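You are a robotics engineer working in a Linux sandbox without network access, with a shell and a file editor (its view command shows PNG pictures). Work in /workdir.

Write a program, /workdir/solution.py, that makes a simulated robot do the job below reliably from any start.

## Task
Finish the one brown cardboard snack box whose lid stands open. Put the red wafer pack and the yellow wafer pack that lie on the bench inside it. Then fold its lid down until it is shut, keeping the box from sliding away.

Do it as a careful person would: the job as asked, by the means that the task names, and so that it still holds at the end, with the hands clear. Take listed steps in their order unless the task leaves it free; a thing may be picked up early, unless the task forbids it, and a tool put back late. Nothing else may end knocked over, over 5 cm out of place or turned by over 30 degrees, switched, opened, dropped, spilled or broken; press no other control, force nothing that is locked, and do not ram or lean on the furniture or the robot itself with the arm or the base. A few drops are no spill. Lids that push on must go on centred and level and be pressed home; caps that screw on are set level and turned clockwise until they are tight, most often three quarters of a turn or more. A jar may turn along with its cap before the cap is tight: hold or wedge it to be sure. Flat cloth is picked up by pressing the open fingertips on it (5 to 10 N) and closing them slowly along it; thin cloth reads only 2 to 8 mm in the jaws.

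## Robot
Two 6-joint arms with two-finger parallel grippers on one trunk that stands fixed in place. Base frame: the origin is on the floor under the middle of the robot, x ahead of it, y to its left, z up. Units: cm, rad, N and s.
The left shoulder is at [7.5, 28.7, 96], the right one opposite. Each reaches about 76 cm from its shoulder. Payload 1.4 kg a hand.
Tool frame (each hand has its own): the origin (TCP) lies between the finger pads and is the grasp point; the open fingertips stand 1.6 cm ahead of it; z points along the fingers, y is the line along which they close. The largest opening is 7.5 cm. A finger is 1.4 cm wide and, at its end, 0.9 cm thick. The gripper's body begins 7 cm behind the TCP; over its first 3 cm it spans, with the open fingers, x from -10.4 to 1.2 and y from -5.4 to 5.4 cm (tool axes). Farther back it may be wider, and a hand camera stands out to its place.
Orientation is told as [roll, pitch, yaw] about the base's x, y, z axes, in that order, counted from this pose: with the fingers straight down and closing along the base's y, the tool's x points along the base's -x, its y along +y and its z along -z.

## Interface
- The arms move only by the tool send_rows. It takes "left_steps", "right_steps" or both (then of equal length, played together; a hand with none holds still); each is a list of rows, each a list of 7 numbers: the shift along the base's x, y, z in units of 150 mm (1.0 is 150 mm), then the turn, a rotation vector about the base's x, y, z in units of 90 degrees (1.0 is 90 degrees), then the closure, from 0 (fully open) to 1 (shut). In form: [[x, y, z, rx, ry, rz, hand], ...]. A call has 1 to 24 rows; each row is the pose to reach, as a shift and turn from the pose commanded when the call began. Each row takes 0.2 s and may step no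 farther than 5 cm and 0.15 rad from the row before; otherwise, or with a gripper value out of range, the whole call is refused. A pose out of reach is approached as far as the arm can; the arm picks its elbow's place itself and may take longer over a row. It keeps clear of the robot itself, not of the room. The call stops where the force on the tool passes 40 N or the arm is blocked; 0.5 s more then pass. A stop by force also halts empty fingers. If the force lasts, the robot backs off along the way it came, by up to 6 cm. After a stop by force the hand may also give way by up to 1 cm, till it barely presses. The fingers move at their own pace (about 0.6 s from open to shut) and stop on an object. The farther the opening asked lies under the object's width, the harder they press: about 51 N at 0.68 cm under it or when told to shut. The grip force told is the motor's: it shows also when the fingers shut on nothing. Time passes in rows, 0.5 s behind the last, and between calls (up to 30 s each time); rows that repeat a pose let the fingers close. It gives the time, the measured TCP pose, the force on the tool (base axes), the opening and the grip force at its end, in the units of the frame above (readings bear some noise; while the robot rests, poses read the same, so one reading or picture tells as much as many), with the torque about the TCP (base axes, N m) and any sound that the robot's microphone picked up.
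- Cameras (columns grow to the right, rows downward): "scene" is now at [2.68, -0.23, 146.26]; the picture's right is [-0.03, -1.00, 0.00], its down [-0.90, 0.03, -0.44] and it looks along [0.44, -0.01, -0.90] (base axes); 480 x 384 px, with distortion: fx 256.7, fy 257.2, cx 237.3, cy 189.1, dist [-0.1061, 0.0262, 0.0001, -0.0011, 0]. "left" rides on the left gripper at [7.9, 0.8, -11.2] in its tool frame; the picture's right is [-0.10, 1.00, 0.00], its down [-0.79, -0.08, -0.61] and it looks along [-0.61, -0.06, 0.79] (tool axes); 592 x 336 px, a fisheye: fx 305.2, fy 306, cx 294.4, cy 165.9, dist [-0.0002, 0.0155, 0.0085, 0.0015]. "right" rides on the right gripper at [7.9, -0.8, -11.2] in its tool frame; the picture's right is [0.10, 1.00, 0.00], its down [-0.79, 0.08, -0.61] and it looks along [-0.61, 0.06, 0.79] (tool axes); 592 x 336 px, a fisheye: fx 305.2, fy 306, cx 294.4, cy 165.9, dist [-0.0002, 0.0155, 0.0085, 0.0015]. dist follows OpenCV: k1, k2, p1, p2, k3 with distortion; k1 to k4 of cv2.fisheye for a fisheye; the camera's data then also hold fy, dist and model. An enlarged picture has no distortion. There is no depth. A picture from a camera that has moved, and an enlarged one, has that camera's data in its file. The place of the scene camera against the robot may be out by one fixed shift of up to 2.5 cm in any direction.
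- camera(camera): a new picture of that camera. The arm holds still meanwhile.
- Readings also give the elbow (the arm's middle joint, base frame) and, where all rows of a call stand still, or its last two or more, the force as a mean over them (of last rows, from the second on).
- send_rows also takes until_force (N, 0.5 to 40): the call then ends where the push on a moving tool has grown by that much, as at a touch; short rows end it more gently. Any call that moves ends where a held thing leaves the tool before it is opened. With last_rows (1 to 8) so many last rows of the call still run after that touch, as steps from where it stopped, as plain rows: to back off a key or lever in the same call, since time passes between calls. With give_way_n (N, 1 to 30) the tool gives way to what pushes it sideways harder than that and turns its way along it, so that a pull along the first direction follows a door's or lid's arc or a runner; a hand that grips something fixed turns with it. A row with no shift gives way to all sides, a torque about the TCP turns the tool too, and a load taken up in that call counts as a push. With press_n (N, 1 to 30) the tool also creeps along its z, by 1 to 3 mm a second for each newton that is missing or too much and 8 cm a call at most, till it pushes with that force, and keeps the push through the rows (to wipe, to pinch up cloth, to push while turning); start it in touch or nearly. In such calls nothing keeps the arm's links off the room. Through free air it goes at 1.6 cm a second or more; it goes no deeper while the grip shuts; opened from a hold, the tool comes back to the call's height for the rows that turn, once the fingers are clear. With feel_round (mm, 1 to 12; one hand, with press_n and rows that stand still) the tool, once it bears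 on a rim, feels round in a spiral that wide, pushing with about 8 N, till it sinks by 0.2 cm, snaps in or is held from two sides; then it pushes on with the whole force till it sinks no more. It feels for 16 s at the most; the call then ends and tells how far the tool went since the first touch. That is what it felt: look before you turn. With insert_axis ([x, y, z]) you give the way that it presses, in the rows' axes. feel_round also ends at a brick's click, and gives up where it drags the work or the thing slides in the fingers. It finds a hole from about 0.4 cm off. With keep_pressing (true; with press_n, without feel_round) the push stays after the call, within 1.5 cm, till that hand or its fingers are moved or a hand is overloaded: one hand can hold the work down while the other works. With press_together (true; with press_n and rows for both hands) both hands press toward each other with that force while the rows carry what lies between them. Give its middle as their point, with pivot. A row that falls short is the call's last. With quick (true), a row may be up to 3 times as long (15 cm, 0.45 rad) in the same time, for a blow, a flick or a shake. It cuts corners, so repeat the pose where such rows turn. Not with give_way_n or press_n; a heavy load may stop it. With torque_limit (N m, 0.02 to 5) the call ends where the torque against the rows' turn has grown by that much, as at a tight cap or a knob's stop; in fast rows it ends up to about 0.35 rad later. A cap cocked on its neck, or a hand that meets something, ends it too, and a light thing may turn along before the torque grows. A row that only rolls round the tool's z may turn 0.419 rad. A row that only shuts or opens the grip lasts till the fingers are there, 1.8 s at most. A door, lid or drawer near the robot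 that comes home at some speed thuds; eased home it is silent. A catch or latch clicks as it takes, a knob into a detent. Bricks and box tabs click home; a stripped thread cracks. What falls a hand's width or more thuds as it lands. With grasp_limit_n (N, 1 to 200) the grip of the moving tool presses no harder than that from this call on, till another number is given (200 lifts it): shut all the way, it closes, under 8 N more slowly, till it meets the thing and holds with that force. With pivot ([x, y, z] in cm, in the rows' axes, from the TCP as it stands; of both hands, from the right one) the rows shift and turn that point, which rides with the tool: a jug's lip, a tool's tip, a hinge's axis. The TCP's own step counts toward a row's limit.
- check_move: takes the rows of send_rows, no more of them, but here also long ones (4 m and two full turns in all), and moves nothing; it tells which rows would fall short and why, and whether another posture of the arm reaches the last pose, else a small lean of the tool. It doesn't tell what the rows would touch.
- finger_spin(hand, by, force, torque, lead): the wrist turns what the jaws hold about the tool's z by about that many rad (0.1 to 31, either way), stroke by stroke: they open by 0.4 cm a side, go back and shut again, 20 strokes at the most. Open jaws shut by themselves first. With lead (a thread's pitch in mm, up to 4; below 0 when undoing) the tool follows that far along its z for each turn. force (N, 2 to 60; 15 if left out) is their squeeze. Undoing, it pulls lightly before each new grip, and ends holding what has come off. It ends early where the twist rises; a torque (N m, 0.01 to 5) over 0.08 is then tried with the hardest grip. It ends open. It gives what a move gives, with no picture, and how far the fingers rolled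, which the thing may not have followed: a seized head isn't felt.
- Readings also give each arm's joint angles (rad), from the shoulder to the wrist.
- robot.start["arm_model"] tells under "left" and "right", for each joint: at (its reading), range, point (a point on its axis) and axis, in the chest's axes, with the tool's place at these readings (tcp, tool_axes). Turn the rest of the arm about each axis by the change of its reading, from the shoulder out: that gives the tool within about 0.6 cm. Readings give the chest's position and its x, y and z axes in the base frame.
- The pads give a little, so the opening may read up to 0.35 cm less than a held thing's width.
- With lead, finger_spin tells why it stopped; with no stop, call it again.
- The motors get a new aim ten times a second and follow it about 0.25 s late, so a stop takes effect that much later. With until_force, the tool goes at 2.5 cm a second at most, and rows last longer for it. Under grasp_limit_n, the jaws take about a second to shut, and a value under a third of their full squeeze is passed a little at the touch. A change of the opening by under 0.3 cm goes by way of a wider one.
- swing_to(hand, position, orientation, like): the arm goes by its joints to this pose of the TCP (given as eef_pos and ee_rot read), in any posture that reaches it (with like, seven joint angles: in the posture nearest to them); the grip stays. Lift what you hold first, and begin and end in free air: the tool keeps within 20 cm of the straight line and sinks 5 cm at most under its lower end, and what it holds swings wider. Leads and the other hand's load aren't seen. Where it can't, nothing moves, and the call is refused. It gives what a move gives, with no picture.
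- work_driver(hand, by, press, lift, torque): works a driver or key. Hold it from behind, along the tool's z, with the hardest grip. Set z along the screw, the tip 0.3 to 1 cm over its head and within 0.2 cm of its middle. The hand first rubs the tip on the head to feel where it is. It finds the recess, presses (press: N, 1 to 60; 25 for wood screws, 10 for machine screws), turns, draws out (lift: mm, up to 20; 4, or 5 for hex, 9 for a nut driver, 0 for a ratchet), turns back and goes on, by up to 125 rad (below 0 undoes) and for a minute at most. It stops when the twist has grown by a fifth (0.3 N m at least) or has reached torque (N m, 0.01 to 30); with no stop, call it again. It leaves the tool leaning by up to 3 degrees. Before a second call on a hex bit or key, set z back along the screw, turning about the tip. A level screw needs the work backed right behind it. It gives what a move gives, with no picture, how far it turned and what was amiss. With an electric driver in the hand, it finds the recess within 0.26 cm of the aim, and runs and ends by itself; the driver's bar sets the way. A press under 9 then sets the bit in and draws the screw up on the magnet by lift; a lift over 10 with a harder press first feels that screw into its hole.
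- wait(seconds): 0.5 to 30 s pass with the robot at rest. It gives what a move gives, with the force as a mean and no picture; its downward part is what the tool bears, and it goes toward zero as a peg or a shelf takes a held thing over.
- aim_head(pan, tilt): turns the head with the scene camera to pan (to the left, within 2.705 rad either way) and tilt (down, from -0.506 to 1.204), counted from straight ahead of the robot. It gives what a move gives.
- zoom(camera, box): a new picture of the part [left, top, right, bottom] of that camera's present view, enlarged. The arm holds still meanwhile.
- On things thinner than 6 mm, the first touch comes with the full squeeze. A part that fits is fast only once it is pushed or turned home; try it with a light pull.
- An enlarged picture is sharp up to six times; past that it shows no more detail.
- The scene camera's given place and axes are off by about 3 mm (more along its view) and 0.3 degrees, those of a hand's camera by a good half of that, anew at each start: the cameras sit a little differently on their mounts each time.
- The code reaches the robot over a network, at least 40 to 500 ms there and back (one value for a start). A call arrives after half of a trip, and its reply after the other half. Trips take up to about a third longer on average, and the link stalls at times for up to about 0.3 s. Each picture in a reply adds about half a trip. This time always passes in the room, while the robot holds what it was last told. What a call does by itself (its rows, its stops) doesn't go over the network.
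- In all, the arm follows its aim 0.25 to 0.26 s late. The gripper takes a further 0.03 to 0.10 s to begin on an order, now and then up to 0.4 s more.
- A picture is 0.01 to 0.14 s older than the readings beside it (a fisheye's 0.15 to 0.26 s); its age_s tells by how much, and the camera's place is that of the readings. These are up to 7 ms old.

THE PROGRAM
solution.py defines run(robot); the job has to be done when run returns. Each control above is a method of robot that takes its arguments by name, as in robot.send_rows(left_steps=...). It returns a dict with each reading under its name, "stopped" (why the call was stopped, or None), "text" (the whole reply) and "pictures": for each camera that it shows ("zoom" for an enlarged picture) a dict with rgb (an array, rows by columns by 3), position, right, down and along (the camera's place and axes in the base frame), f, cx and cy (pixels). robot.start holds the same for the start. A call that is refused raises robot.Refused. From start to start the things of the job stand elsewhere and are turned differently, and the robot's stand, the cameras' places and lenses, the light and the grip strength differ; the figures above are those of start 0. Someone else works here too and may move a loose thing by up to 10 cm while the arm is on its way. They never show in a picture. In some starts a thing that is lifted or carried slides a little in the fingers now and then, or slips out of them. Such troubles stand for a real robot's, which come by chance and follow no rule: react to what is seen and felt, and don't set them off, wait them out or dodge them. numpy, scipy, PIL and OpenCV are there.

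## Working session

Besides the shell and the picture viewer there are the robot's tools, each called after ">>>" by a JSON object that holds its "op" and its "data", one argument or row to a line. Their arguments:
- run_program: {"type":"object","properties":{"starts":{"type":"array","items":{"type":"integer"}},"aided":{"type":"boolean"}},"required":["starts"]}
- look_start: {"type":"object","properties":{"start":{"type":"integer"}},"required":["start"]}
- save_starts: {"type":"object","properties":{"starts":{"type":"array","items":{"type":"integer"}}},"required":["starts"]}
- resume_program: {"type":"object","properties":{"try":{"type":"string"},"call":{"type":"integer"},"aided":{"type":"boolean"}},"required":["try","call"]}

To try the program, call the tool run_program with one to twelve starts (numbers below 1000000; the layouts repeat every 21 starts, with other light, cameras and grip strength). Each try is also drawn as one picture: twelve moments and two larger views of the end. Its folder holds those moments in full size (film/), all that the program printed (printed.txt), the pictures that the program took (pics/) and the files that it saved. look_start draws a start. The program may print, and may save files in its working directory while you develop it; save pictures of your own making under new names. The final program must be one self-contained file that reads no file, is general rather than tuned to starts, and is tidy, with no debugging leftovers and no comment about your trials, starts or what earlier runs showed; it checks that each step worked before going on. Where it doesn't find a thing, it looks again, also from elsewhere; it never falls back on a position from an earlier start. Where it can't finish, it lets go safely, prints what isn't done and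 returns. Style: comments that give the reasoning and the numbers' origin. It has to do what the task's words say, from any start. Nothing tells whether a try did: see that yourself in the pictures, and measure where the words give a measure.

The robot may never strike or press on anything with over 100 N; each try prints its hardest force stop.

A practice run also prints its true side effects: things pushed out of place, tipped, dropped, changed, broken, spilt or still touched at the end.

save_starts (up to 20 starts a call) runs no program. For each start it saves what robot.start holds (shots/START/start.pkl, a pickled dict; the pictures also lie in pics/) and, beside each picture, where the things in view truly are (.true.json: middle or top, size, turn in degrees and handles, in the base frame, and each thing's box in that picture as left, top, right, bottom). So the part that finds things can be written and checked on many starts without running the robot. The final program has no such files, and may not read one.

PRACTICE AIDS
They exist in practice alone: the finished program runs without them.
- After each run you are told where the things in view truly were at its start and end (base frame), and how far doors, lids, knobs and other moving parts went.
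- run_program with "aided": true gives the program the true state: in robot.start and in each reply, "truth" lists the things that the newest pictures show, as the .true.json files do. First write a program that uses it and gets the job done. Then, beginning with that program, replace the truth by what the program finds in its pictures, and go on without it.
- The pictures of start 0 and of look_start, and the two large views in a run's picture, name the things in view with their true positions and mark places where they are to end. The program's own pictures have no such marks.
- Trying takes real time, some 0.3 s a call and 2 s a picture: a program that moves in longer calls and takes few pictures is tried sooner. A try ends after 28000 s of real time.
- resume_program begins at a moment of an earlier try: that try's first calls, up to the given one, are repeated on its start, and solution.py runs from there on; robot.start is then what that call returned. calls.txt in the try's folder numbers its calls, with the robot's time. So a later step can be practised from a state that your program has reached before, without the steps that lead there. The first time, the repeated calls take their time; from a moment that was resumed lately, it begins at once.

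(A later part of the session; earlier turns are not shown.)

```bash
cd /workdir; cat src/c_planning.py
```

```text
# -------------------------------------------------------------------------------- planning

GRIP_OPENING = 6.2       # about 1 cm on either side of a pack
RELEASE_GAP = 0.9        # the jaws part by this much to let go: there is little room in the box
HOVER = 7.0              # a hand looks at a pack from this far back along its fingers
ENTRY = BOX_H + 2.3      # a pack comes in from this height: over the walls even if the arm sags
RELAY_COST = 4.0         # plans are rated in cm of drop; a second grip is worth so much
SHUT_FINGERS = finger_points(0, 0.4) - TIP

Grasp = namedtuple("Grasp", "cost arm pose lift")
Plan = namedtuple("Plan", "cost grasp spot")
Drag = namedtuple("Drag", "cost arm touch step")
Release = namedtuple("Release", "cost pose entry landing")


class Room:
    """What is known of the bench, in the frame of the head camera's pictures."""

    def __init__(self, box, packs):
        self.box, self.packs = box, packs
        self.bench = box.pose.p[2]

    def without(self, colour):
        return Room(self.box, {c: pack for c, pack in self.packs.items() if c != colour})

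    def having(self, colour, pack):
        return Room(self.box, {**self.packs, colour: pack})

    def with_lid(self, angle):
        return Room(Box(self.box.pose, angle), self.packs)

    def in_box(self, pack):
        """Whether the pack lies between the walls and leaves the lid room to shut."""
        points = to_local(self.box.pose, to_world(pack, corners(PACK)))
        return bool((np.abs(points).max(0) < [BOX_X + 0.6, BOX_Y + 0.6, BOX_H]).all())

    def over_floor(self, pack):
        return bool((np.abs(to_local(self.box.pose, pack.p)[:2]) < [BOX_X, BOX_Y]).all())

    def distance(self, points):
        """From the box and the packs; the bench is left to the caller.  The lid gets a wider berth,
        since a graze from above drags it far open."""
        return np.minimum.reduce([wall_distance(self.box, points), lid_distance(self.box, points) - 0.5]
                                 + [block_distance(lying(a), points) for a in self.packs.values()])


class Arm:
    """An arm and the errors of its readings: slack in its joints, and a shift to the room's frame."""

    def __init__(self, side):
        self.side = side
        self.shift, self.slack = np.zeros(3), np.zeros(6)

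    def bent(self, pose, by):
        q = joints_for(self.side, pose)[0]
        return compose(arm_at(self.side, q + by)[0], compose(invert(arm_at(self.side, q)[0]), pose))

    def to_reading(self, pose):
        return self.bent(shifted(pose, -self.shift), -self.slack)

    def from_reading(self, pose):
        return shifted(self.bent(pose, self.slack), self.shift)

    def joints(self, pose):
        return joints_for(self.side, shifted(pose, -self.shift))[0]

    def tool(self, q):
        return shifted(arm_at(self.side, q)[0], self.shift)

    def reach(self, pose):
        """The cm of stretch to spare; 0.05 rad left in a joint counts as 1 cm."""
        q, stretch = joints_for(self.side, shifted(pose, -self.shift))
        return np.minimum(stretch, 20 * np.minimum(q - self.slack - LOWEST, HIGHEST + self.slack - q).min(-1))

    def heading(self, point):
        return np.arctan2(point[1] - SIDE[self.side] * BASE[1], point[0] - BASE[0])

    def balls(self, pose):
        """Centres and radii of the balls that cover the arm and the hand but for its fingers."""
        _, centres, radii = arm_at(self.side, self.joints(pose))
        return (np.concatenate([to_world(pose, PALM[:, :3]), centres + self.shift], -2),
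                np.concatenate([PALM[:, 3], radii]))

    def outline(self, pose, width):
        """The same with a few balls more for the fingers: to keep the two arms apart."""
        centres, radii = self.balls(pose)
        fingers = np.array([(x, s * (width / 2 + 0.5), z) for s in (-1, 1)
                            for x, z in ((0, 0.5), (-1.3, -2), (-1, -5), (-4, -4.5), (-7.5, -5.8))])
        return (np.concatenate([centres, to_world(pose, fingers)], -2),
                np.concatenate([radii, np.full(len(fingers), 1.9)]))

    def clearance(self, room, pose, width, held=None):
        """How far the arm and its load are from the things.  Fingers and load may near the bench."""
        points = finger_points(width)
        if held is not None:
            points = np.concatenate([points, block_points(held)])
        centres, radii = self.balls(pose)
        rest = np.minimum(room.distance(centres), centres[..., 2] - room.bench) - radii
        return np.minimum(room.distance(to_world(pose, points)).min(-1), rest.min(-1))


def block_points(block):
    """Points on the four long edges of a block."""
    along, across, up = grid(np.linspace(-1, 1, 11), (-1, 1), (-1, 1))
    return to_world(block.pose, np.column_stack([along, across, up]) * block.half)


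def low_points(width, held=None):
    """The points of the tool that can come nearest to the bench: fingertips and load."""
    tips = np.array([(x, s * (width / 2 + t), TIP[2])
                     for x in FINGER[-1, 1:3] for s in (-1, 1) for t in (0, FINGER[-1, 3])])
    return tips if held is None else np.concatenate([tips, to_world(held.pose, corners(held.half))])


def gap_between(a, b):
    """The least distance between two sets of balls, of which the first may be a stack."""
    apart = np.linalg.norm(a[0][..., :, None, :] - b[0], axis=-1) - a[1][:, None] - b[1]
    return apart.min((-2, -1))


def short_of(value, wanted):
    return np.maximum(wanted - value, 0)


def backed(pose, by):
    return shifted(pose, -by * pose.R[..., 2])


def seat_after(grasp, pack):
    """The pack's pose in the tool's frame, once the jaws have centred it and swung it along them."""
    length, across = pack.R[:, 0], grasp.R[:, 1]
    swing = -np.arctan(length @ across / (np.cross(Z, length) @ across))
    local = compose(invert(grasp), Pose(pack.p, turn(Z, swing) @ pack.R))
    return Pose(local.p * [1, 0, 1], local.R)


def gripped(seat):
    """A held pack as a block with its y across the jaws and its z on the side of the palm."""
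    across = 1 + np.abs(seat.R[1, 1:]).argmax()
    x, z = seat.R[:, 0], seat.R[:, 3 - across]
    z = z * np.sign(z @ (WRIST - 8 * X))
    return Block(Pose(seat.p, np.column_stack([x, np.cross(z, x), z])), PACK[[0, across, 3 - across]])


def way_out(room, block, steps):
    """The least room that a block has on its way, past the little that it may have at its start."""
    points = block_points(block)
    owed = short_of(room.distance(points).min(), 0.8)
    return np.minimum.reduce([room.distance(points + t * steps[:, None]).min(-1) + owed for t in (0.33, 0.67, 1)])


def grasps(arm, room, colour):
    """Grips across the pack's width, cheapest first.

    Pitching the hand along the pack costs the grip nothing, up to 44 degrees, where the camera
    nears the bench.  Rolling or skewing it worsens the grip and is only done to gain reach or room:
    at 15 degrees of roll the upper fingertip still meets the pack's side.
    """
    block, others = lying(room.packs[colour]), room.without(colour)
    flip, pitch, roll, skew, offset = grid((0, 180), (0, 10, 20, 28, 36, 44), (-15, -10, -5, 0, 5, 10, 15),
                                           (-28, -14, 0, 14, 28), (0, -1.5, 1.5, -3, 3))
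    heading = np.arctan2(-block.pose.R[0, 1], block.pose.R[1, 1])
    R = turn(Z, heading + rad(flip + skew)) @ turn(X, rad(roll)) @ turn(Y, -rad(pitch)) @ DOWN
    # The pads' middle, 0.8 cm behind the tips, goes over the pack, the lowest tip 0.35 cm over its
    # underside.
    middle = block.pose.p + np.outer(offset * np.cos(rad(flip)), block.pose.R[:, 0])
    p = middle - 0.5 * apply(R, TIP)
    p[:, 2] += middle[:, 2] - block.half[2] + 0.35 - to_world(Pose(p, R), low_points(GRIP_OPENING))[..., 2].min(-1)
    reach = np.minimum(arm.reach(Pose(p, R)), arm.reach(backed(Pose(p, R), HOVER)))
    cost = (roll / 8) ** 2 + (skew / 12) ** 2 + 0.15 * offset**2 + 0.5 * short_of(44, pitch + 4) / 4
    index = np.flatnonzero(reach > 0.7)
    if not len(index):
        return []
    poses, reach = take(Pose(p, R), index), reach[index]
    clear = np.minimum.reduce([arm.clearance(others, backed(poses, t * HOVER), GRIP_OPENING) for t in (0, 0.5, 1)])
    # The pack goes up, or back along the fingers, which spares the arm's reach, or between the two.
    steps = [5.0 * unit(share * Z - (1 - share) * poses.R[..., 2]) for share in (0.5, 0, 1)]
    costs = []
    for step in steps:
        lifted = shifted(poses, step)
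        spare = np.minimum(reach, arm.reach(lifted))
        room_left = np.minimum.reduce([clear, arm.clearance(others, lifted, GRIP_OPENING), way_out(others, block, step)])
        costs.append(np.where((spare > 0.7) & (room_left > 0.2),
                              cost[index] + 0.4 * short_of(spare, 2.0) + 1.5 * short_of(room_left, 1.5), np.inf))
    lift, cost = np.argmin(costs, 0), np.min(costs, 0)
    return [Grasp(cost[k], arm, take(poses, k), steps[lift[k]][k]) for k in np.argsort(cost) if cost[k] < np.inf]


def box_landings(room, half, side_costs):
    """Places in the box for a pack, as arrays of x, y, yaw, cost.

    Two packs fit side by side either way round.  The first is to leave room for the second;
    side_costs tells what each of its four places makes the second one cost.  Where the hand cannot
    get there, one pack goes on top of the other: 4 cm of the box's 6.4.
    """
    spots = [(x, s * y, 0) for s in (-1, 1) for y in (2.1, 2.5, 2.9) for x in (-0.8, 0, 0.8)]
    spots += [(s * x, 0, 90) for s in (-1, 1) for x in (2.2, 2.7, 3.2, 3.7)]
    spots += [(0, y, 0) for y in (-1.4, 0, 1.4)] + [(x, 0, 90) for x in (-1.4, 0, 1.4)]
    spots += [(0, 0, yaw) for yaw in (-45, -20, 20, 45)]
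    x, y, yaw = np.array(spots, float).T
    cost = 0.1 * np.abs(x) * (yaw == 0)
    inside = [pack for pack in room.packs.values() if room.in_box(pack)]
    if inside:
        landed = compose(room.box.pose, Pose(np.column_stack([x, y, 0 * x + FLOOR + 1]), turn(Z, rad(yaw))))
        outline = to_world(landed, block_points(Block(Pose(0 * Z, np.eye(3)), half * [1, 1, 0])))
        gap = block_distance(lying(inside[0]), outline).min(-1)
        cost += np.where(gap < 0.1, 3.0, short_of(gap, 0.7))
    else:
        left = np.where(yaw == 0, ROOM_Y + np.abs(y), ROOM_X + np.abs(x)) - half[1]
        beside = (left > 5.3) & np.isin(yaw, (0, 90)) & (np.hypot(x, y) > 2)
        side = np.where(yaw == 0, y > 0, 2 + (x > 0))
        cost += np.where(beside, short_of(left, 6.6) + np.asarray(side_costs)[side], 6.0)
    return x, y, rad(yaw), cost


def best_release(arm, room, held, frame, landings, bound=np.inf):
    """The pose from which the held pack drops least into one of the landings, or None.

    The pack may be let go tilted: it then flops about its lowest corner.  It is raised until the
    hand has room.
    """
    x, y, yaw, cost = landings
    k, flip, pitch, roll = grid(np.arange(len(x)), (0, np.pi), (-48, -33, -20, -10, 0, 10, 20, 33, 48),
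                                np.arange(-32, 33, 8))
    flat = frame.R @ turn(Z, yaw[k] + flip)
    R = flat @ turn(Y, rad(pitch)) @ turn(X, rad(roll))
    lowest = held.half * np.column_stack([np.sign(pitch), -np.sign(roll), -np.ones(len(k))])
    middle = to_world(frame, np.column_stack([x[k], y[k], 0 * x[k]])) + apply(flat - R, lowest) * [1, 1, 0]
    poses = compose(Pose(middle, R), invert(held.pose))
    width = 2 * held.half[1] + RELEASE_GAP
    rise = frame.p[2] + FLOOR + 0.2 - to_world(poses, low_points(width, held))[..., 2].min(-1)
    poses = shifted(poses, rise[:, None] * Z)
    cost = cost[k] + rise - held.half[2] + 0.5 * (pitch / 15) ** 2 + 0.8 * (roll / 25) ** 2
    entries = shifted(poses, ENTRY * Z)
    reach = np.minimum(arm.reach(poses), arm.reach(entries))
    cost = np.where(reach > 0.7, cost + 0.4 * short_of(reach, 2.0), np.inf)
    # Heights and poses are tried in the order of their cost before the clearance is known, until
    # none can beat the best.
    heights = np.arange(0, BOX_H - 1, 0.5)
    costs = cost[:, None] + heights + 0.5 * short_of(2.5, heights)
    order = np.argsort(costs, axis=None)
    best = None
    for first in range(0, min(len(order), 6000), 150):
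        i, h = np.unravel_index(order[first:first + 150], costs.shape)
        if not costs[i[0], h[0]] < bound:
            break
        raised = shifted(take(poses, i), heights[h, None] * Z)
        clear = arm.clearance(room, raised, width, held)
        for j in np.flatnonzero(clear > 0.3):
            if costs[i[j], h[j]] + 2.5 * short_of(clear[j], 0.8) < bound:
                pose, entry = take(raised, j), take(entries, i[j])
                way = Pose(np.linspace(pose.p, entry.p, 6), np.tile(pose.R, (6, 1, 1)))
                least = arm.clearance(room, way, width, held).min()
                total = costs[i[j], h[j]] + 2.5 * short_of(least, 0.8)
                if least > 0.3 and total < bound:
                    spot = k[i[j]]
                    bound, best = total, Release(total, pose, entry, (x[spot], y[spot], yaw[spot]))
    return best


def release_in_box(arm, room, held, side_costs=(0, 0, 0, 0), bound=np.inf):
    return best_release(arm, room, held, room.box.pose, box_landings(room, held.half, side_costs), bound)


def direct_plan(arms, room, colour, side_costs=(0, 0, 0, 0), bound=np.inf):
    """The cheapest way to take a pack into the box with one grip, or None."""
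    best, tried = None, set()
    for grasp in sorted((g for arm in arms for g in grasps(arm, room, colour)), key=lambda g: g.cost):
        held = gripped(seat_after(grasp.pose, room.packs[colour]))
        along, swing, roll = held.pose.p @ held.pose.R[:, 0], held.pose.R[2, 0], held.pose.R[1, 2]
        kind = grasp.arm.side, round(along / 1.5), round(np.arcsin(swing) / 0.15), round(roll / 0.2)
        if grasp.cost < bound and kind not in tried:    # grips that hold the pack alike end alike
            tried.add(kind)
            release = release_in_box(grasp.arm, room.without(colour), held, side_costs, bound - grasp.cost)
            if release:
                bound = grasp.cost + release.cost
                best = Plan(bound, grasp, None)
    return best


def ideal_grips(arms, room):
    """For each arm, the pack as it is held in a plain, fully pitched grip, a little behind its middle."""
    R = turn(Y, -rad(44)) @ DOWN
    grasp = Pose(np.array([-1.5, 0, 0.1]), R)
    return [(arm, gripped(seat_after(grasp, Pose(0 * Z, np.eye(3))))) for arm in arms]


def costs_of_sides(arms, room, colour):
    """What the other pack will cost to put in, for each of the four sides that this one may take."""
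    second = [c for c, pack in room.packs.items() if c != colour and not room.in_box(pack)]
    if not second:
        return np.zeros(4)
    able = [arm for arm in arms if grasps(arm, room, second[0])] or arms
    costs = []
    for x, y, yaw in ((0, -2.7, 0), (0, 2.7, 0), (-3.4, 0, 90), (3.4, 0, 90)):
        first = compose(room.box.pose, Pose(np.array([x, y, FLOOR + PACK[2]]), turn(Z, rad(yaw))))
< truncated lines 299-312 >
... or None."""
    pack, others, best = room.packs[colour], room.without(colour), None
    k, skew = grid(np.arange(len(spots)), rad([0, -20, 20, -40, 40]))
    firsts = [grasp for arm in arms for grasp in grasps(arm, room, colour)[:6]]
    for second, ideal in ideal_grips(arms, others):
        release = release_in_box(second, others, ideal, side_costs, bound - RELAY_COST)
        if not release or not len(k):
            continue
        laid = Pose(spots[k] + PACK[2] * Z, turn(Z, second.heading(spots[k].T) + skew))
        regrasp = compose(laid, invert(ideal.pose))
        costs = (RELAY_COST + release.cost + np.abs(skew) + 0.03 * np.linalg.norm(laid.p - pack.p, axis=1)
                 + 3 * short_of(second.reach(regrasp), 3) + short_of(second.clearance(others, regrasp, GRIP_OPENING), 3))
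        for grasp in firsts:
            first, held = grasp.arm, gripped(seat_after(grasp.pose, pack))
            for flip in (0, np.pi):
                put = compose(Pose(laid.p, laid.R @ turn(Z, flip)), invert(held.pose))
                reach = np.minimum(first.reach(put), first.reach(shifted(put, ENTRY * Z)))
                totals = costs + 0.5 * grasp.cost + 3 * short_of(reach, 2)
                for i in np.argsort(totals)[:8]:
                    if totals[i] < bound and reach[i] > 1 and first.clearance(others, take(put, i), FULL_OPENING, held) > 2:
                        bound, best = totals[i], Plan(totals[i], grasp, Pose(spots[k[i]], laid.R[i]))
    return best


def tool_turns(arm, point):
    """Many orientations for a hand that works near the point, and what their oddness costs."""
    swing, pitch, spin = grid(np.arange(-90, 91, 15), np.arange(10, 81, 10), np.arange(-100, 101, 25))
    R = turn(Z, arm.heading(point) + rad(swing)) @ turn(Y, -rad(pitch))
    R = R @ turn(Z, rad(spin - swing * np.cos(rad(pitch)))) @ DOWN
    return R, 0.5 * (spin / 90) ** 2 + 0.5 * (swing / 80) ** 2


def over(touch):
    return shifted(backed(touch, 3.0), Z)


def drag_plan(arms, room, colour, spots):
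    """How shut fingertips, pressed on a pack, best slide it to where it can be gripped, or None."""
    pack, others = room.packs[colour], room.without(colour)
    block = lying(pack)
    heading, length = grid(rad(np.arange(0, 360, 20)), (5.0, 9.0))
    steps = length[:, None] * turn(Z, heading)[..., 0]
    ends = pack.p + steps
    # The pack is to end 9 cm from the box and from under its lid, and on bare bench.
    costs = 0.1 * length + 0.5 * short_of(others.distance(ends[:, None] + np.outer((0, 8, 15), Z)).min(1), 9)
    costs += 0.3 * np.linalg.norm(ends[:, None] - spots, axis=-1).min(1, initial=10)
    best = None
    for k in sorted(np.flatnonzero(way_out(others, block, steps) > 0.5), key=lambda k: costs[k]):
        if best and best.cost < costs[k]:
            break
        if not any(grasps(arm, others.having(colour, shifted(pack, steps[k])), colour) for arm in arms):
            continue
        for arm, along in itertools.product(arms, (0, -2.8, 2.8)):
            top = to_world(block.pose, np.array([along, 0, block.half[2]]))[0]
            turns, oddness = tool_turns(arm, top)
            touches = Pose(top - apply(turns, TIP), turns)
            way = [shifted(pose, t * steps[k]) for pose in (touches, over(touches)) for t in (0, 0.5, 1)]
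            reach = np.minimum.reduce([arm.reach(poses) for poses in way])
            tips_first = (SHUT_FINGERS @ turns[:, 2].T).min(0) > -0.6
            index = np.flatnonzero((reach > 0.7) & tips_first)
            if len(index):
                clear = np.minimum.reduce([arm.clearance(others, take(poses, index), 0) for poses in way])
                totals = np.where(clear > 0.5, costs[k] + 0.2 * abs(along) + oddness[index] + short_of(clear, 2)
                                  + short_of(reach[index], 2) + turns[index, 2, 2] + 1, np.inf)
                if totals.min() < (best.cost if best else np.inf):
                    best = Drag(totals.min(), arm, take(touches, index[totals.argmin()]), steps[k])
    return best


def box_looks(arm, room, margin):
    """Poses from which the hand's camera sees the box and as much of its floor as may be, best
    first and well apart.  The fingers leave the view free up to 25 degrees off the tool's z."""
    target = room.box.pose.p + 5 * Z
    swing, pitch, spin, off, distance = grid((-25, 0, 25), (0, 12, 24, 36, 48), (-80, -40, 0, 40, 80),
                                             (8, 16), (26, 31, 36))
    R = turn(Z, arm.heading(target) + rad(swing)) @ turn(Y, -rad(pitch)) @ turn(Z, rad(spin)) @ DOWN
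    eyes = target - distance[:, None] * apply(R @ turn(Y, -rad(off)), Z)
    poses = Pose(eyes - apply(R, CAMERA), R)
    index = np.flatnonzero(arm.reach(poses) > 2)
    index = index[arm.clearance(room, take(poses, index), FULL_OPENING) > margin]
    floor = np.column_stack(grid(np.linspace(-5.5, 5.5, 6), np.linspace(-4.5, 4.5, 6), [2.0]))
    faces = box_shape(room.box.lid).faces
    costs = [4 * hidden(to_local(room.box.pose, eyes[k]), floor, faces).mean() + distance[k] / 15
             + abs(spin[k]) / 100 + abs(swing[k]) / 80 + abs(off[k] - 16) / 40 for k in index]
    chosen = []
    for k in index[np.argsort(costs)]:
        if len(chosen) < 3 and all(np.linalg.norm(eyes[k] - eyes[j]) > 7 for j in chosen):
            chosen.append(k)
    return [take(poses, k) for k in chosen]


def route(arm, room, goal, width, held, other, margin):
    """Joint angles at the corners of a short way from the arm's pose to the goal, or None.

    The corners are chosen among places round both ends.  Between them the joints turn evenly, which
    stays within reach.  other: the other arm's balls.
    """
    def places_round(pose):
        level = [0 * Z, *(6 * turn(Z, arm.heading(pose.p) + rad(np.arange(0, 360, 45)))[..., 0])]
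        steps = [step + up * Z for step in level + [-2.3 * level[1]] for up in (0, 5, 10, 16, 23)]
        steps += [-back * pose.R[:, 2] for back in (4, 9)]
        poses = Pose(pose.p + np.array(steps), np.tile(pose.R, (len(steps), 1, 1)))
        return arm.joints(take(poses, (arm.reach(poses) > 0.3) | (np.arange(len(steps)) == 0)))

    def room_at(poses):
        """The clearance, with 1 cm more asked over the bench, for what else lies there."""
        height = to_world(poses, low_points(width, held))[..., 2].min(-1) - room.bench
        return np.minimum.reduce([arm.clearance(room, poses, width, held), height - 1,
                                  gap_between(arm.outline(poses, width), other) - 1])

    def load_at(poses):
        return to_world(poses, held.pose.p)[:, 0]

    def tolls(poses):
        """Near an end that is itself tight, the clearance has only to grow.  A load may slip, so it
        comes no nearer to the bench's front edge than it begins or ends."""
        clear, apart = room_at(poses), np.linalg.norm(poses.p[:, None] - ends.p, axis=-1)
        barred = clear < min(0.5, end_room.min() - 0.3)
        if held:
            barred |= load_at(poses)[:, 0] < load_at(ends)[:, 0].min() - 1.5
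        return np.where(barred, np.inf, 40 * short_of(clear, np.minimum(margin, (end_room + 0.2 * apart).min(1))))

    q = np.concatenate([places_round(arm.pose), places_round(goal)[::-1]])
    places, ends = arm.tool(q), arm.tool(q[[0, -1]])
    end_room = room_at(ends)
    lengths = np.maximum(np.linalg.norm(places.p[:, None] - places.p, axis=-1), 12 * np.abs(q[:, None] - q).max(-1))
    # A corner counts as 4 cm, and a load is kept low.
    heights = load_at(places)[:, 2] - room.bench if held else np.zeros(len(q))
    costs, at_corners = 4 + lengths * (1 + 0.02 * (heights[:, None] + heights)), tolls(places)
    known, checked = costs + np.maximum(at_corners[:, None], at_corners), set()
    # The cheapest way by what is known is checked, until one turns out as good as it seemed.
    best, bound = None, np.inf
    while len(checked) < 1000:
        hoped, previous = dijkstra(known, indices=0, return_predecessors=True)
        if not 1.2 * hoped[-1] < bound:
            break
        way = [len(q) - 1]
        while way[0]:
            way.insert(0, previous[way[0]])
        for a, b in set(zip(way, way[1:])) - checked:
            checked |= {(a, b), (b, a)}
            between = arm.tool(np.linspace(q[a], q[b], 2 + int(lengths[a, b] / 1.8)))
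            known[a, b] = known[b, a] = costs[a, b] + tolls(between).max()
        if known[way[:-1], way[1:]].sum() < bound:
            best, bound = q[way], known[way[:-1], way[1:]].sum()
    return best


Closing = namedtuple("Closing", "cost pusher R touch angles holder stop leave")

# The lid is pushed to from behind with shut fingers.  Places for their tips, along the hinge and
# away from it: well out for leverage, but about 2 cm inside the edges.  Those at the sides serve a lid
# that leans away from the robot, which a hand can only hook from the side.
TOUCHES = [(0, 9.4)] + [(s * x, r) for x, r in ((2.5, 9.4), (4.7, 9.2), (4.7, 7.0), (5.3, 5.5)) for s in (-1, 1)]


def push_poses(box, R, touch, angles):
    """Tool poses that hold the lid at these angles, and the slant of the touch at each.

    Where the tips cannot lie on the lid, the fingers' side bears on its edge and pushes askew.
    """
    lid = compose(box.pose, lid_frame(angles))
    x, y, z = np.moveaxis(SHUT_FINGERS @ (R.T @ lid.R), -1, 0)
    beyond = np.maximum(np.abs(x + touch[0]) - LID_X, touch[1] - y - LID_LENGTH)
    rise, more = (np.where(beyond < grown, -z, 0).max(-1) for grown in (0, 1))
    tips = np.column_stack([touch[0] + 0 * rise, -touch[1] + 0 * rise, rise])
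    return Pose(lid.p + apply(lid.R, tips) - R @ TIP, np.tile(R, (len(angles), 1, 1))), np.arctan(more - rise)


def way_behind(box, first, slant):
    """The two poses by which the fingers get to the first push: back along them, and off the touch."""
    normal, along = compose(box.pose, lid_frame(box.lid)).R[:, 2], first.R[:, 2]
    outward = unit(normal * (along @ normal) - along + 1e-9)
    behind = shifted(first, 1.8 * (np.cos(slant) * normal + np.sin(slant) * outward))
    return backed(behind, 5.0), behind


def pushes(arm, room, angles):
    """The best ways for an arm to push the lid through the angles, as (cost, R, touch, poses)."""
    turns, oddness = tool_turns(arm, room.box.pose.p)
    lid, options = compose(room.box.pose, lid_frame(angles[[0, -1]])), []
    for touch in TOUCHES:
        # The last push had better go down the fingers than across them.
        costs = oddness + 0.2 * abs(touch[0]) + 0.3 * (9.4 - touch[1]) + 2 * short_of(-turns[:, 2, 2], 0.75)
        first, last = (Pose(tip - apply(turns, TIP), turns)
                       for tip in to_world(lid, np.array([[touch[0], -touch[1], 1.5]]))[:, 0])
        for k in np.flatnonzero(np.minimum(arm.reach(first), arm.reach(last)) > 0.5):
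            slant = np.degrees(push_poses(room.box, turns[k], touch, angles[:1])[1][0])
            # With friction at about 0.5, a push more than 63 degrees askew would jam.
            if slant < 58:
                options.append((costs[k] + (short_of(20, slant) / 20) ** 2, turns[k], touch))
    chosen = []
    for cost, R, touch in sorted(options, key=lambda option: option[0]):
        poses, slants = push_poses(room.box, R, touch, angles)
        before = stack(way_behind(room.box, take(poses, 0), slants[0]))
        reach = min(arm.reach(poses).min(), arm.reach(before).min())
        if reach > 0.5 and arm.clearance(room, before, 0).min() > 0.4:
            centres, radii = arm.balls(poses)
            clear = min((np.minimum(room.with_lid(angle).distance(at), at[:, 2] - room.bench) - radii).min()
                        for angle, at in zip(angles, centres))
            if clear > 0.5:
                chosen.append((cost + short_of(clear, 2) + short_of(reach, 2), R, touch, poses))
                if len(chosen) == 40:
                    break
    return chosen


def before_stop(box, stop):
    return shifted(stop, 2.0 * (Z - stop.R[..., 2] - box.pose.R[:, 1]))


def stops(arm, room, angles):
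    """Poses with shut fingers against the middle of the front wall, as (cost, pose, at how many of
    the angles the lid is clear of the hand)."""
    box, fingers = room.box, finger_points(0)
    turns, oddness = tool_turns(arm, box.pose.p - BOX_Y * box.pose.R[:, 1])
    seen = (fingers - TIP) @ np.swapaxes(turns, -1, -2) @ box.pose.R
    # The tips stand 2 cm high: over anything flat on the bench and under the lid's flap.
    ahead = np.where(seen[..., 2] < BOX_H - 2, seen[..., 1], 0).max(1)
    tips = np.column_stack([0 * ahead, -BOX_Y - ahead, 2 + 0 * ahead])
    poses = Pose(to_world(box.pose, tips) - apply(turns, TIP), turns)
    reach = np.minimum(arm.reach(poses), arm.reach(before_stop(box, poses)))
    costs = oddness + short_of(reach, 2) + ahead
    chosen = []
    for k in sorted(np.flatnonzero(reach > 0.5), key=lambda k: costs[k]):
        pose = take(poses, k)
        (centres, radii), points = arm.balls(pose), to_world(pose, fingers)
        clear = (np.minimum(room.distance(centres), centres[:, 2] - room.bench) - radii).min()
        if clear > 1.2 and points[:, 2].min() > room.bench + 1.2:
            free = [min(lid_distance(lid, points).min(), (lid_distance(lid, centres) - radii).min()) > 0.9
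                    for lid in (Box(box.pose, angle) for angle in angles)]
            chosen.append((costs[k] + short_of(clear, 3), pose, (free + [False]).index(False)))
            if len(chosen) == 60:
                break
    return chosen


def closing_plan(arms, room, end):
    """Which hand pushes the lid to the angle end and how, and how the other stops the box, or None.

    The push drives the box forward while the lid is upright and hardly at all under 50 degrees.
    The holder stays as long as there is room for it: up to the angle with the index leave.
    """
    angles = np.linspace(room.box.lid, end, 2 + int((room.box.lid - end) / rad(9)))
    best = None
    for pusher, holder in (arms, arms[::-1]):
        ways = pushes(pusher, room, angles)
        holds = [(*stop, holder.outline(stop[1], 0)) for stop in stops(holder, room, angles)] if ways else []
        for cost, R, touch, poses in ways:
            options = [Closing(cost + 2 + np.degrees(angles[0]) / 5, pusher, R, touch, angles, None, None, 0)]
            sweep = pusher.outline(poses, 0)
            for more, stop, count, balls in holds:
                if best is None or cost + more < best.cost:
                    leave = ((gap_between(sweep, balls) > 2.5)[:count].tolist() + [False]).index(False) - 1
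                    if leave > 0:
                        left = np.degrees(angles[leave] - end)
                        options.append(Closing(cost + more + left / 30 + short_of(50, left) / 4,
                                               pusher, R, touch, angles, holder, stop, leave))
            best = min(options + ([best] if best else []), key=lambda option: option.cost)
    return best
```

```bash
cd /workdir; sed -n 295,316p src/c_planning.py
```

```text
    able = [arm for arm in arms if grasps(arm, room, second[0])] or arms
    costs = []
    for x, y, yaw in ((0, -2.7, 0), (0, 2.7, 0), (-3.4, 0, 90), (3.4, 0, 90)):
        first = compose(room.box.pose, Pose(np.array([x, y, FLOOR + PACK[2]]), turn(Z, rad(yaw))))
        later, cost = room.without(second[0]).having(colour, first), 8.0
        for arm, held in ideal_grips(able, later):
            release = release_in_box(arm, later, held, bound=cost)
            cost = release.cost if release else cost
        costs.append(cost)
    return np.array(costs) - min(costs)


def spot_landings(yaws):
    return np.zeros(len(yaws)), np.zeros(len(yaws)), np.asarray(yaws, float), np.zeros(len(yaws))


def relay_plan(arms, room, colour, spots, side_costs, bound=np.inf):
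    """The cheapest way to move a pack to one of the spots, from which one grip takes it in, or None."""
    pack, others, best = room.packs[colour], room.without(colour), None
    k, skew = grid(np.arange(len(spots)), rad([0, -20, 20, -40, 40]))
    firsts = [grasp for arm in arms for grasp in grasps(arm, room, colour)[:6]]
    for second, ideal in ideal_grips(arms, others):
```

```bash
cd /workdir; sed -n 1,330p src/d_job.py
```

```text
# ------------------------------------------------------------------------------- the hands

SQUEEZE = 20.0           # N: ample for 25 g, and gentle on wafers
SHUT = rad(2.5)          # the lid's edge then stands 0.5 cm high at most
ROWS_PER_CALL = 24
USUAL_LEAD = Pose(0.4 * Z, np.eye(3))    # an arm rests from 1.3 cm under its command to 0.5 over it


class Setback(Exception):
    """A step has not worked; the job goes on from a new look at the bench."""


def difference(a, b):
    """The distance and the angle between two poses."""
    return np.linalg.norm(a.p - b.p), np.linalg.norm(rotvec(a.R @ b.R.T))


def near(a, b):
    """Whether two poses differ by no more than a hand's readings stray between postures."""
    distance, angle = difference(a, b)
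    return distance < 1.6 and angle < 0.15


def like(pack, other):
    """A pack looks much the same turned over or end for end: the reading of it nearest to other."""
    turns = [pack.R * signs for signs in ((1, 1, 1), (-1, -1, 1), (1, -1, -1), (-1, 1, -1))]
    return Pose(pack.p, max(turns, key=lambda R: np.trace(R.T @ other.R)))


class Hand(Arm):
    """An arm that is driven and read, with its camera and what it holds."""

    def __init__(self, robot, side):
        super().__init__(side)
        self.robot = robot
        self.note(robot.start)
        self.command = self.reading
        self.lead = Pose(0 * Z, np.eye(3))      # how far the command must lead a soft arm
        self.closure = 0.0
        self.sighted = False                    # whether shift and slack have been measured
        self.colour = self.seat = None          # the pack in the jaws and its pose there
        self.origin = None                      # where that pack lay, and the pose it was lifted to
        picture = robot.start["pictures"][side]
        self.mount = compose(invert(self.reading), camera_of(picture))
        # This window enlarges to a square that runs from the palm to 9 degrees past the tool's z.
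        rows, columns = picture["rgb"].shape[:2]
        self.window = [int(0.17 * columns), 0, int(0.83 * columns), int(0.66 * rows)]

    def note(self, reply):
        angles = reply[self.side + "_ee_rot"]
        self.reading = Pose(np.array(reply[self.side + "_eef_pos"], float),
                            Rotation.from_euler("xyz", angles).as_matrix() @ DOWN)
        self.width = reply[self.side + "_width"]

    @property
    def pose(self):
        return self.from_reading(self.reading)

    @property
    def held(self):
        return self.seat and gripped(self.seat)

    def send(self, commands, **options):
        """Play poses, told like the readings, as one row each."""
        for first in range(0, len(commands), ROWS_PER_CALL):
            part = commands[first:first + ROWS_PER_CALL]
            rows = [[*((a.p - self.command.p) / 15).tolist(),
                     *(rotvec(a.R @ self.command.R.T) / (np.pi / 2)).tolist(), self.closure] for a in part]
            reply = self.robot.send_rows(**{self.side + "_steps": rows}, **options)
            self.note(reply)
            self.command = part[-1]
            if reply["stopped"]:
                self.command, self.lead = self.reading, Pose(0 * Z, np.eye(3))
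                raise Setback(f"the {self.side} arm was stopped ({reply['stopped']})")

    def follow(self, poses, steps):
        """Go straight from pose to pose, so many cm and at most 0.1 rad a row, and come to rest."""
        commands = [self.command]
        for pose, step in zip(poses, np.broadcast_to(steps, len(poses))):
            start, aim = commands[-1], self.to_reading(pose)
            shift, swing = aim.p + self.lead.p - start.p, rotvec(self.lead.R @ aim.R @ start.R.T)
            count = 1 + int(max(np.linalg.norm(shift) / step, np.linalg.norm(swing) / 0.1))
            commands += [Pose(start.p + t * shift, rot(t * swing) @ start.R)
                         for t in np.arange(1, count + 1) / count]
        self.send(commands[1:] + commands[-1:])

    def settle(self, pose, step=1.2):
        """Go to a pose, and make up for sag and friction until the reading is within 2 mm of it."""
        self.follow([pose], step)
        for _ in range(3):
            distance, angle = difference(pose, self.pose)
            if distance < 0.2 and angle < 0.025:
                break
            # A lead of 2 cm presses with 12 N; what needs more is in the way.
            lead = self.lead.p + 0.8 * (pose.p - self.pose.p)
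            self.lead = Pose(lead / max(1, np.linalg.norm(lead) / 2),
                             rot(0.6 * rotvec(pose.R @ self.pose.R.T).clip(-0.05, 0.05)) @ self.lead.R)
            self.follow([pose], step)

    def sweep(self, corners):
        """Turn the joints evenly from corner to corner, more slowly with a load."""
        step, poses = 3.2 if self.held is None else 2.4, []
        for a, b in zip(corners, corners[1:]):
            fine = self.tool(np.linspace(a, b, 9))
            length = np.linalg.norm(np.diff(fine.p, axis=0), axis=1).sum()
            count = int(np.ceil(max(length / step, np.abs(b - a).max() / 0.09) - 0.01))
            if count:
                way = self.tool(np.linspace(a, b, count + 1)[1:])
                poses += [take(way, k) for k in (*range(count), -1)]     # a pause keeps the corner
        self.lead = USUAL_LEAD
        if poses:
            self.follow(poses, 4.5)

    def open_to(self, width):
        self.closure = float(np.clip(1 - width / FULL_OPENING, 0, 1))

    def work_jaws(self, width):
        """Under a limit the jaws take a second; the rows last longer than that."""
        self.open_to(width)
        self.send([self.command] * 6, grasp_limit_n=SQUEEZE)

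    def holds(self):
        """The pads give 0.35 cm; shut on nothing, they read next to nothing."""
        return self.held is not None and abs(self.width - 2 * self.held.half[1]) < 0.7

    def look(self):
        """A view from the hand's camera, less the hand itself.  The picture also renews the reading."""
        picture = self.robot.zoom(camera=self.side, box=self.window)["pictures"]["zoom"]
        self.reading = compose(camera_of(picture), invert(self.mount))
        return View(picture, compose(self.pose, self.mount)).without(hand_solids(self.pose, self.width))

    def align(self, seen, known):
        """Take it for an error of the readings that a thing, known to be here, is seen there.

        The turn is laid to the three wrist joints, so that it carries over to other postures.
        """
        true = compose(compose(known, invert(seen)), self.pose)
        turned = Pose(self.reading.p + (self.reading.R - true.R) @ WRIST, true.R)
        change = joints_for(self.side, turned)[0] - joints_for(self.side, self.reading)[0]
        self.slack = np.array([0, 0, 0, change[1:4].sum(), *change[4:]])
        self.shift = true.p - self.bent(self.reading, self.slack).p

    def parking(self):
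        """Beside the trunk and higher than anything on the bench, out of the head camera's way."""
        return self.from_reading(Pose(BASE * [1, SIDE[self.side], 1] + [17, 16 * SIDE[self.side], 4], DOWN))


# --------------------------------------------------------------------------------- the job


class Job:
    def __init__(self, robot):
        self.robot = robot
        self.hands = [Hand(robot, side) for side in SIDE]
        self.room = None
        self.overview = None     # the head camera's whole picture, by which enlargements are aimed
        self.stowed = {}         # packs that a hand has seen in the box, in the box's frame
        self.spots = np.zeros((0, 3))

    def other(self, hand):
        return self.hands[hand is self.hands[0]]

    # ---- seeing with the head

    def aim_head(self, pan, tilt):
        self.robot.aim_head(pan=pan, tilt=tilt)
        self.overview = self.robot.camera(camera="scene")["pictures"]["scene"]

    def behind_arms(self, view, hands):
        """The view less the arms, drawn 1.5 cm thicker than they are, and their loads."""
        angles = rad(np.arange(0, 360, 30))
        circle = np.column_stack([np.cos(angles), np.sin(angles)]) @ view.camera.R[:, :2].T
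        solids = [centre + (radius + 1.5) * circle
                  for hand in hands for centre, radius in zip(*hand.outline(hand.pose, hand.width))
                  if to_local(view.camera, centre)[2] > radius]
        solids += [to_world(compose(hand.pose, hand.held.pose), corners(hand.held.half + 0.7))
                   for hand in hands if hand.held]
        return view.without(solids)

    def head_view(self, points):
        """An enlargement that holds the points; it gains nothing past six times."""
        whole = View(self.overview, camera_of(self.overview))
        size, pixels = np.array(whole.free.shape[::-1]), whole.project(points)
        half = size / 2 * np.clip(1.1 * (np.ptp(pixels, axis=0) / size).max(), 1 / 6, 1)
        middle = np.clip((pixels.min(0) + pixels.max(0)) / 2, half, size - half)
        window = [int(value) for value in (*(middle - half), *(middle + half))]
        picture = self.robot.zoom(camera="scene", box=window)["pictures"]["zoom"]
        return self.behind_arms(View(picture, camera_of(picture)), self.hands)

    def bench_view(self):
        bench = self.room.bench if self.room else BENCH_GUESS
        return self.head_view(np.column_stack(grid(*zip(WORK_LOW, WORK_HIGH), (bench, bench + 10))))

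    def box_view(self, box):
        """Takes in the lid both as it is thought to stand and fully open."""
        points = np.concatenate([box_shape(angle).faces.reshape(-1, 3) for angle in (box.lid, LID_OPEN)])
        return self.head_view(to_world(box.pose, 1.1 * points))

    def measure_box(self, box):
        """The box and its lid's angle from an enlargement, if it stands within 2 cm of box."""
        view = self.box_view(box)
        spread = BOX_SPREAD if self.room is None else (3, 3, 0.05, *BOX_SPREAD[3:])
        fit = fit_nearby(view, box_shape(box.lid), box.pose, 2.0, spread)
        if fit.count < 100:
            return None
        for _ in range(2):
            lid = measure_lid(view, Box(fit.pose, box.lid))
            fit = fit_edges(view, box_shape(lid), fit.pose, spread, (5, 3, 2, 2), box.pose)
        if fit.score < GOOD_FIT:
            return None
        place = np.append(fit.pose.p[:2], self.room.bench if self.room else fit.pose.p[2])
        return Box(Pose(place, turn(Z, yaw_of(fit.pose.R))), lid)

    def find_box(self):
        """Look for the box where it was, then on the whole bench.  Tells whether it was found."""
        box = self.room and self.measure_box(self.room.box)
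        if not box:
            view = self.bench_view()
            tries = ([(lid, self.room.bench) for lid in (self.room.box.lid, LID_OPEN, rad(90))] if self.room
                     else [(LID_OPEN, BENCH_GUESS + more) for more in (0, -7, 7)])
            for lid, bench in dict.fromkeys(tries):
                guess = search_box(view, lid, bench)
                box = guess and self.measure_box(Box(guess.pose, lid))
                if box:
                    break
        if box:
            self.room = Room(box, self.room.packs if self.room else {})
            for colour, pack in self.stowed.items():
                self.room = self.room.having(colour, compose(box.pose, pack))
        return bool(box)

    def watch_box(self):
        """Make sure, as far as the arms let the head see it, that box and lid have not been moved."""
        box = self.room.box
        view = self.box_view(box)
        fit = fit_edges(view, box_shape(box.lid), box.pose, (1, 1, 0.05, *BOX_SPREAD[3:]), (6, 4, 2, 2))
        distance, angle = difference(fit.pose, box.pose)
        if fit.count > 120 and (fit.score < GOOD_FIT - 0.05 or distance > 0.8 or angle > 0.08):
            raise Setback("the box is not where it was")
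        if abs(measure_lid(view, Box(fit.pose, box.lid)) - box.lid) > rad(6):
            raise Setback("the lid is not where it was")

    def survey(self):
        """Clear the view and find the box and the packs anew."""
        if self.room and any(difference(hand.pose, hand.parking())[0] > 5 for hand in self.hands):
            self.find_box()                             # the way out has to go round it
        for hand in self.hands:
            if not hand.holds():
                hand.colour = hand.seat = None
            self.park(hand)
        # The head moves the camera a little as it turns, and so shows the bench from elsewhere.
        for pan, tilt in ((0.0, 0.95), (0.3, 0.8), (-0.3, 1.1)):
            if pan or not self.overview or abs(self.overview["along"][1]) > 0.1:
                self.aim_head(pan, tilt)
            if self.find_box():
                return self.find_packs()
        raise Setback("the box cannot be found")

    def find_packs(self):
        """A pack that a hand has seen in the box counts as in it until the head sees it outside."""
        box, view, packs = self.room.box, self.bench_view(), {}
        self.spots = bare_spots(view, box)
        around = view.without([to_world(box.pose, 1.1 * box_shape(0).faces.reshape(-1, 3))])
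        for colour in set(COLOURS) - {hand.colour for hand in self.hands}:
            stowed = colour in self.stowed
            fits = [find_pack(self.head_view(middle + corners(np.array([7, 7, 2]))), colour, box)
                    for _, middle in blobs_on_bench(around if stowed else view, colour, self.room.bench)]
            fit = max(filter(None, fits), key=lambda fit: fit.score, default=None)
            if fit and not (stowed and (fit.score < 0.8 or self.room.over_floor(fit.pose))):
                packs[colour] = fit.pose
                self.stowed.pop(colour, None)
            elif stowed:
                packs[colour] = compose(box.pose, self.stowed[colour])
        self.room = Room(box, packs)

    # ---- moving about, and seeing with the hands

    def travel(self, hand, goal, margin=3.0):
        other = self.other(hand)
        width = max(hand.width, FULL_OPENING * (1 - hand.closure))
        corners = route(hand, self.room, goal, width, hand.held, other.outline(other.pose, other.width),
                        margin if hand.sighted else margin + 3)
        if corners is None:
            raise Setback(f"the {hand.side} arm has no free way")
        hand.sweep(corners)

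    def park(self, hand):
        """Take the hand out of the head camera's way.  With a load it stays low over the bench."""
        goal = hand.parking()
        if hand.held:
            places = [shifted(hand.origin[1], up * Z) for up in (0, 6, 12, 18)]
            goal = max(places, key=lambda pose: min(hand.clearance(self.room, pose, hand.width, hand.held), 2.5))
        if difference(hand.pose, goal)[0] > 3:
            if self.room:
                self.travel(hand, goal, 4.0)
            else:                                       # the hands begin well above the bench
                hand.follow([goal], 3.2)

    def sight_box(self, hand, view):
        """Measure the errors of the hand's readings against the box.  Tells whether that worked.

        At first they add up the head camera's 2.5 cm and the hand's 2 cm and 6 degrees; later only
        what a change of posture does to them.
        """
        span, shift, twist = (2.0, 0.5, 0.02) if hand.sighted else (6.5, 2.5, 0.07)
        box, view = self.room.box, self.behind_arms(view, [self.other(hand)])
        if hand.seat:
            view = view.without([to_world(compose(hand.pose, hand.seat), corners(PACK + 0.2))])
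        fit = fit_nearby(view, box_shape(box.lid), box.pose, span, (shift,) * 3 + (twist,) * 3, hand.pose.p)
        if fit.count < 60 or fit.score < GOOD_FIT:
            return False
        hand.align(fit.pose, box.pose)
        hand.sighted = True
        return True

    def visit_box(self, hand, colour=None):
        """Look at the box from above, from up to three places, until it is measured and, if a colour
        is named, that pack is seen in it or clearly seen elsewhere.  Returns the pack's best fit."""
        hand.open_to(FULL_OPENING)
        fits, seen = [], False
        for pose in box_looks(hand, self.room, 3.5 if hand.sighted else 6.5):
            self.travel(hand, pose)
            view = hand.look()
            self.watch_box()
            if not self.sight_box(hand, view):
                hand.sighted = False
                if not self.sight_box(hand, view):
                    continue
```

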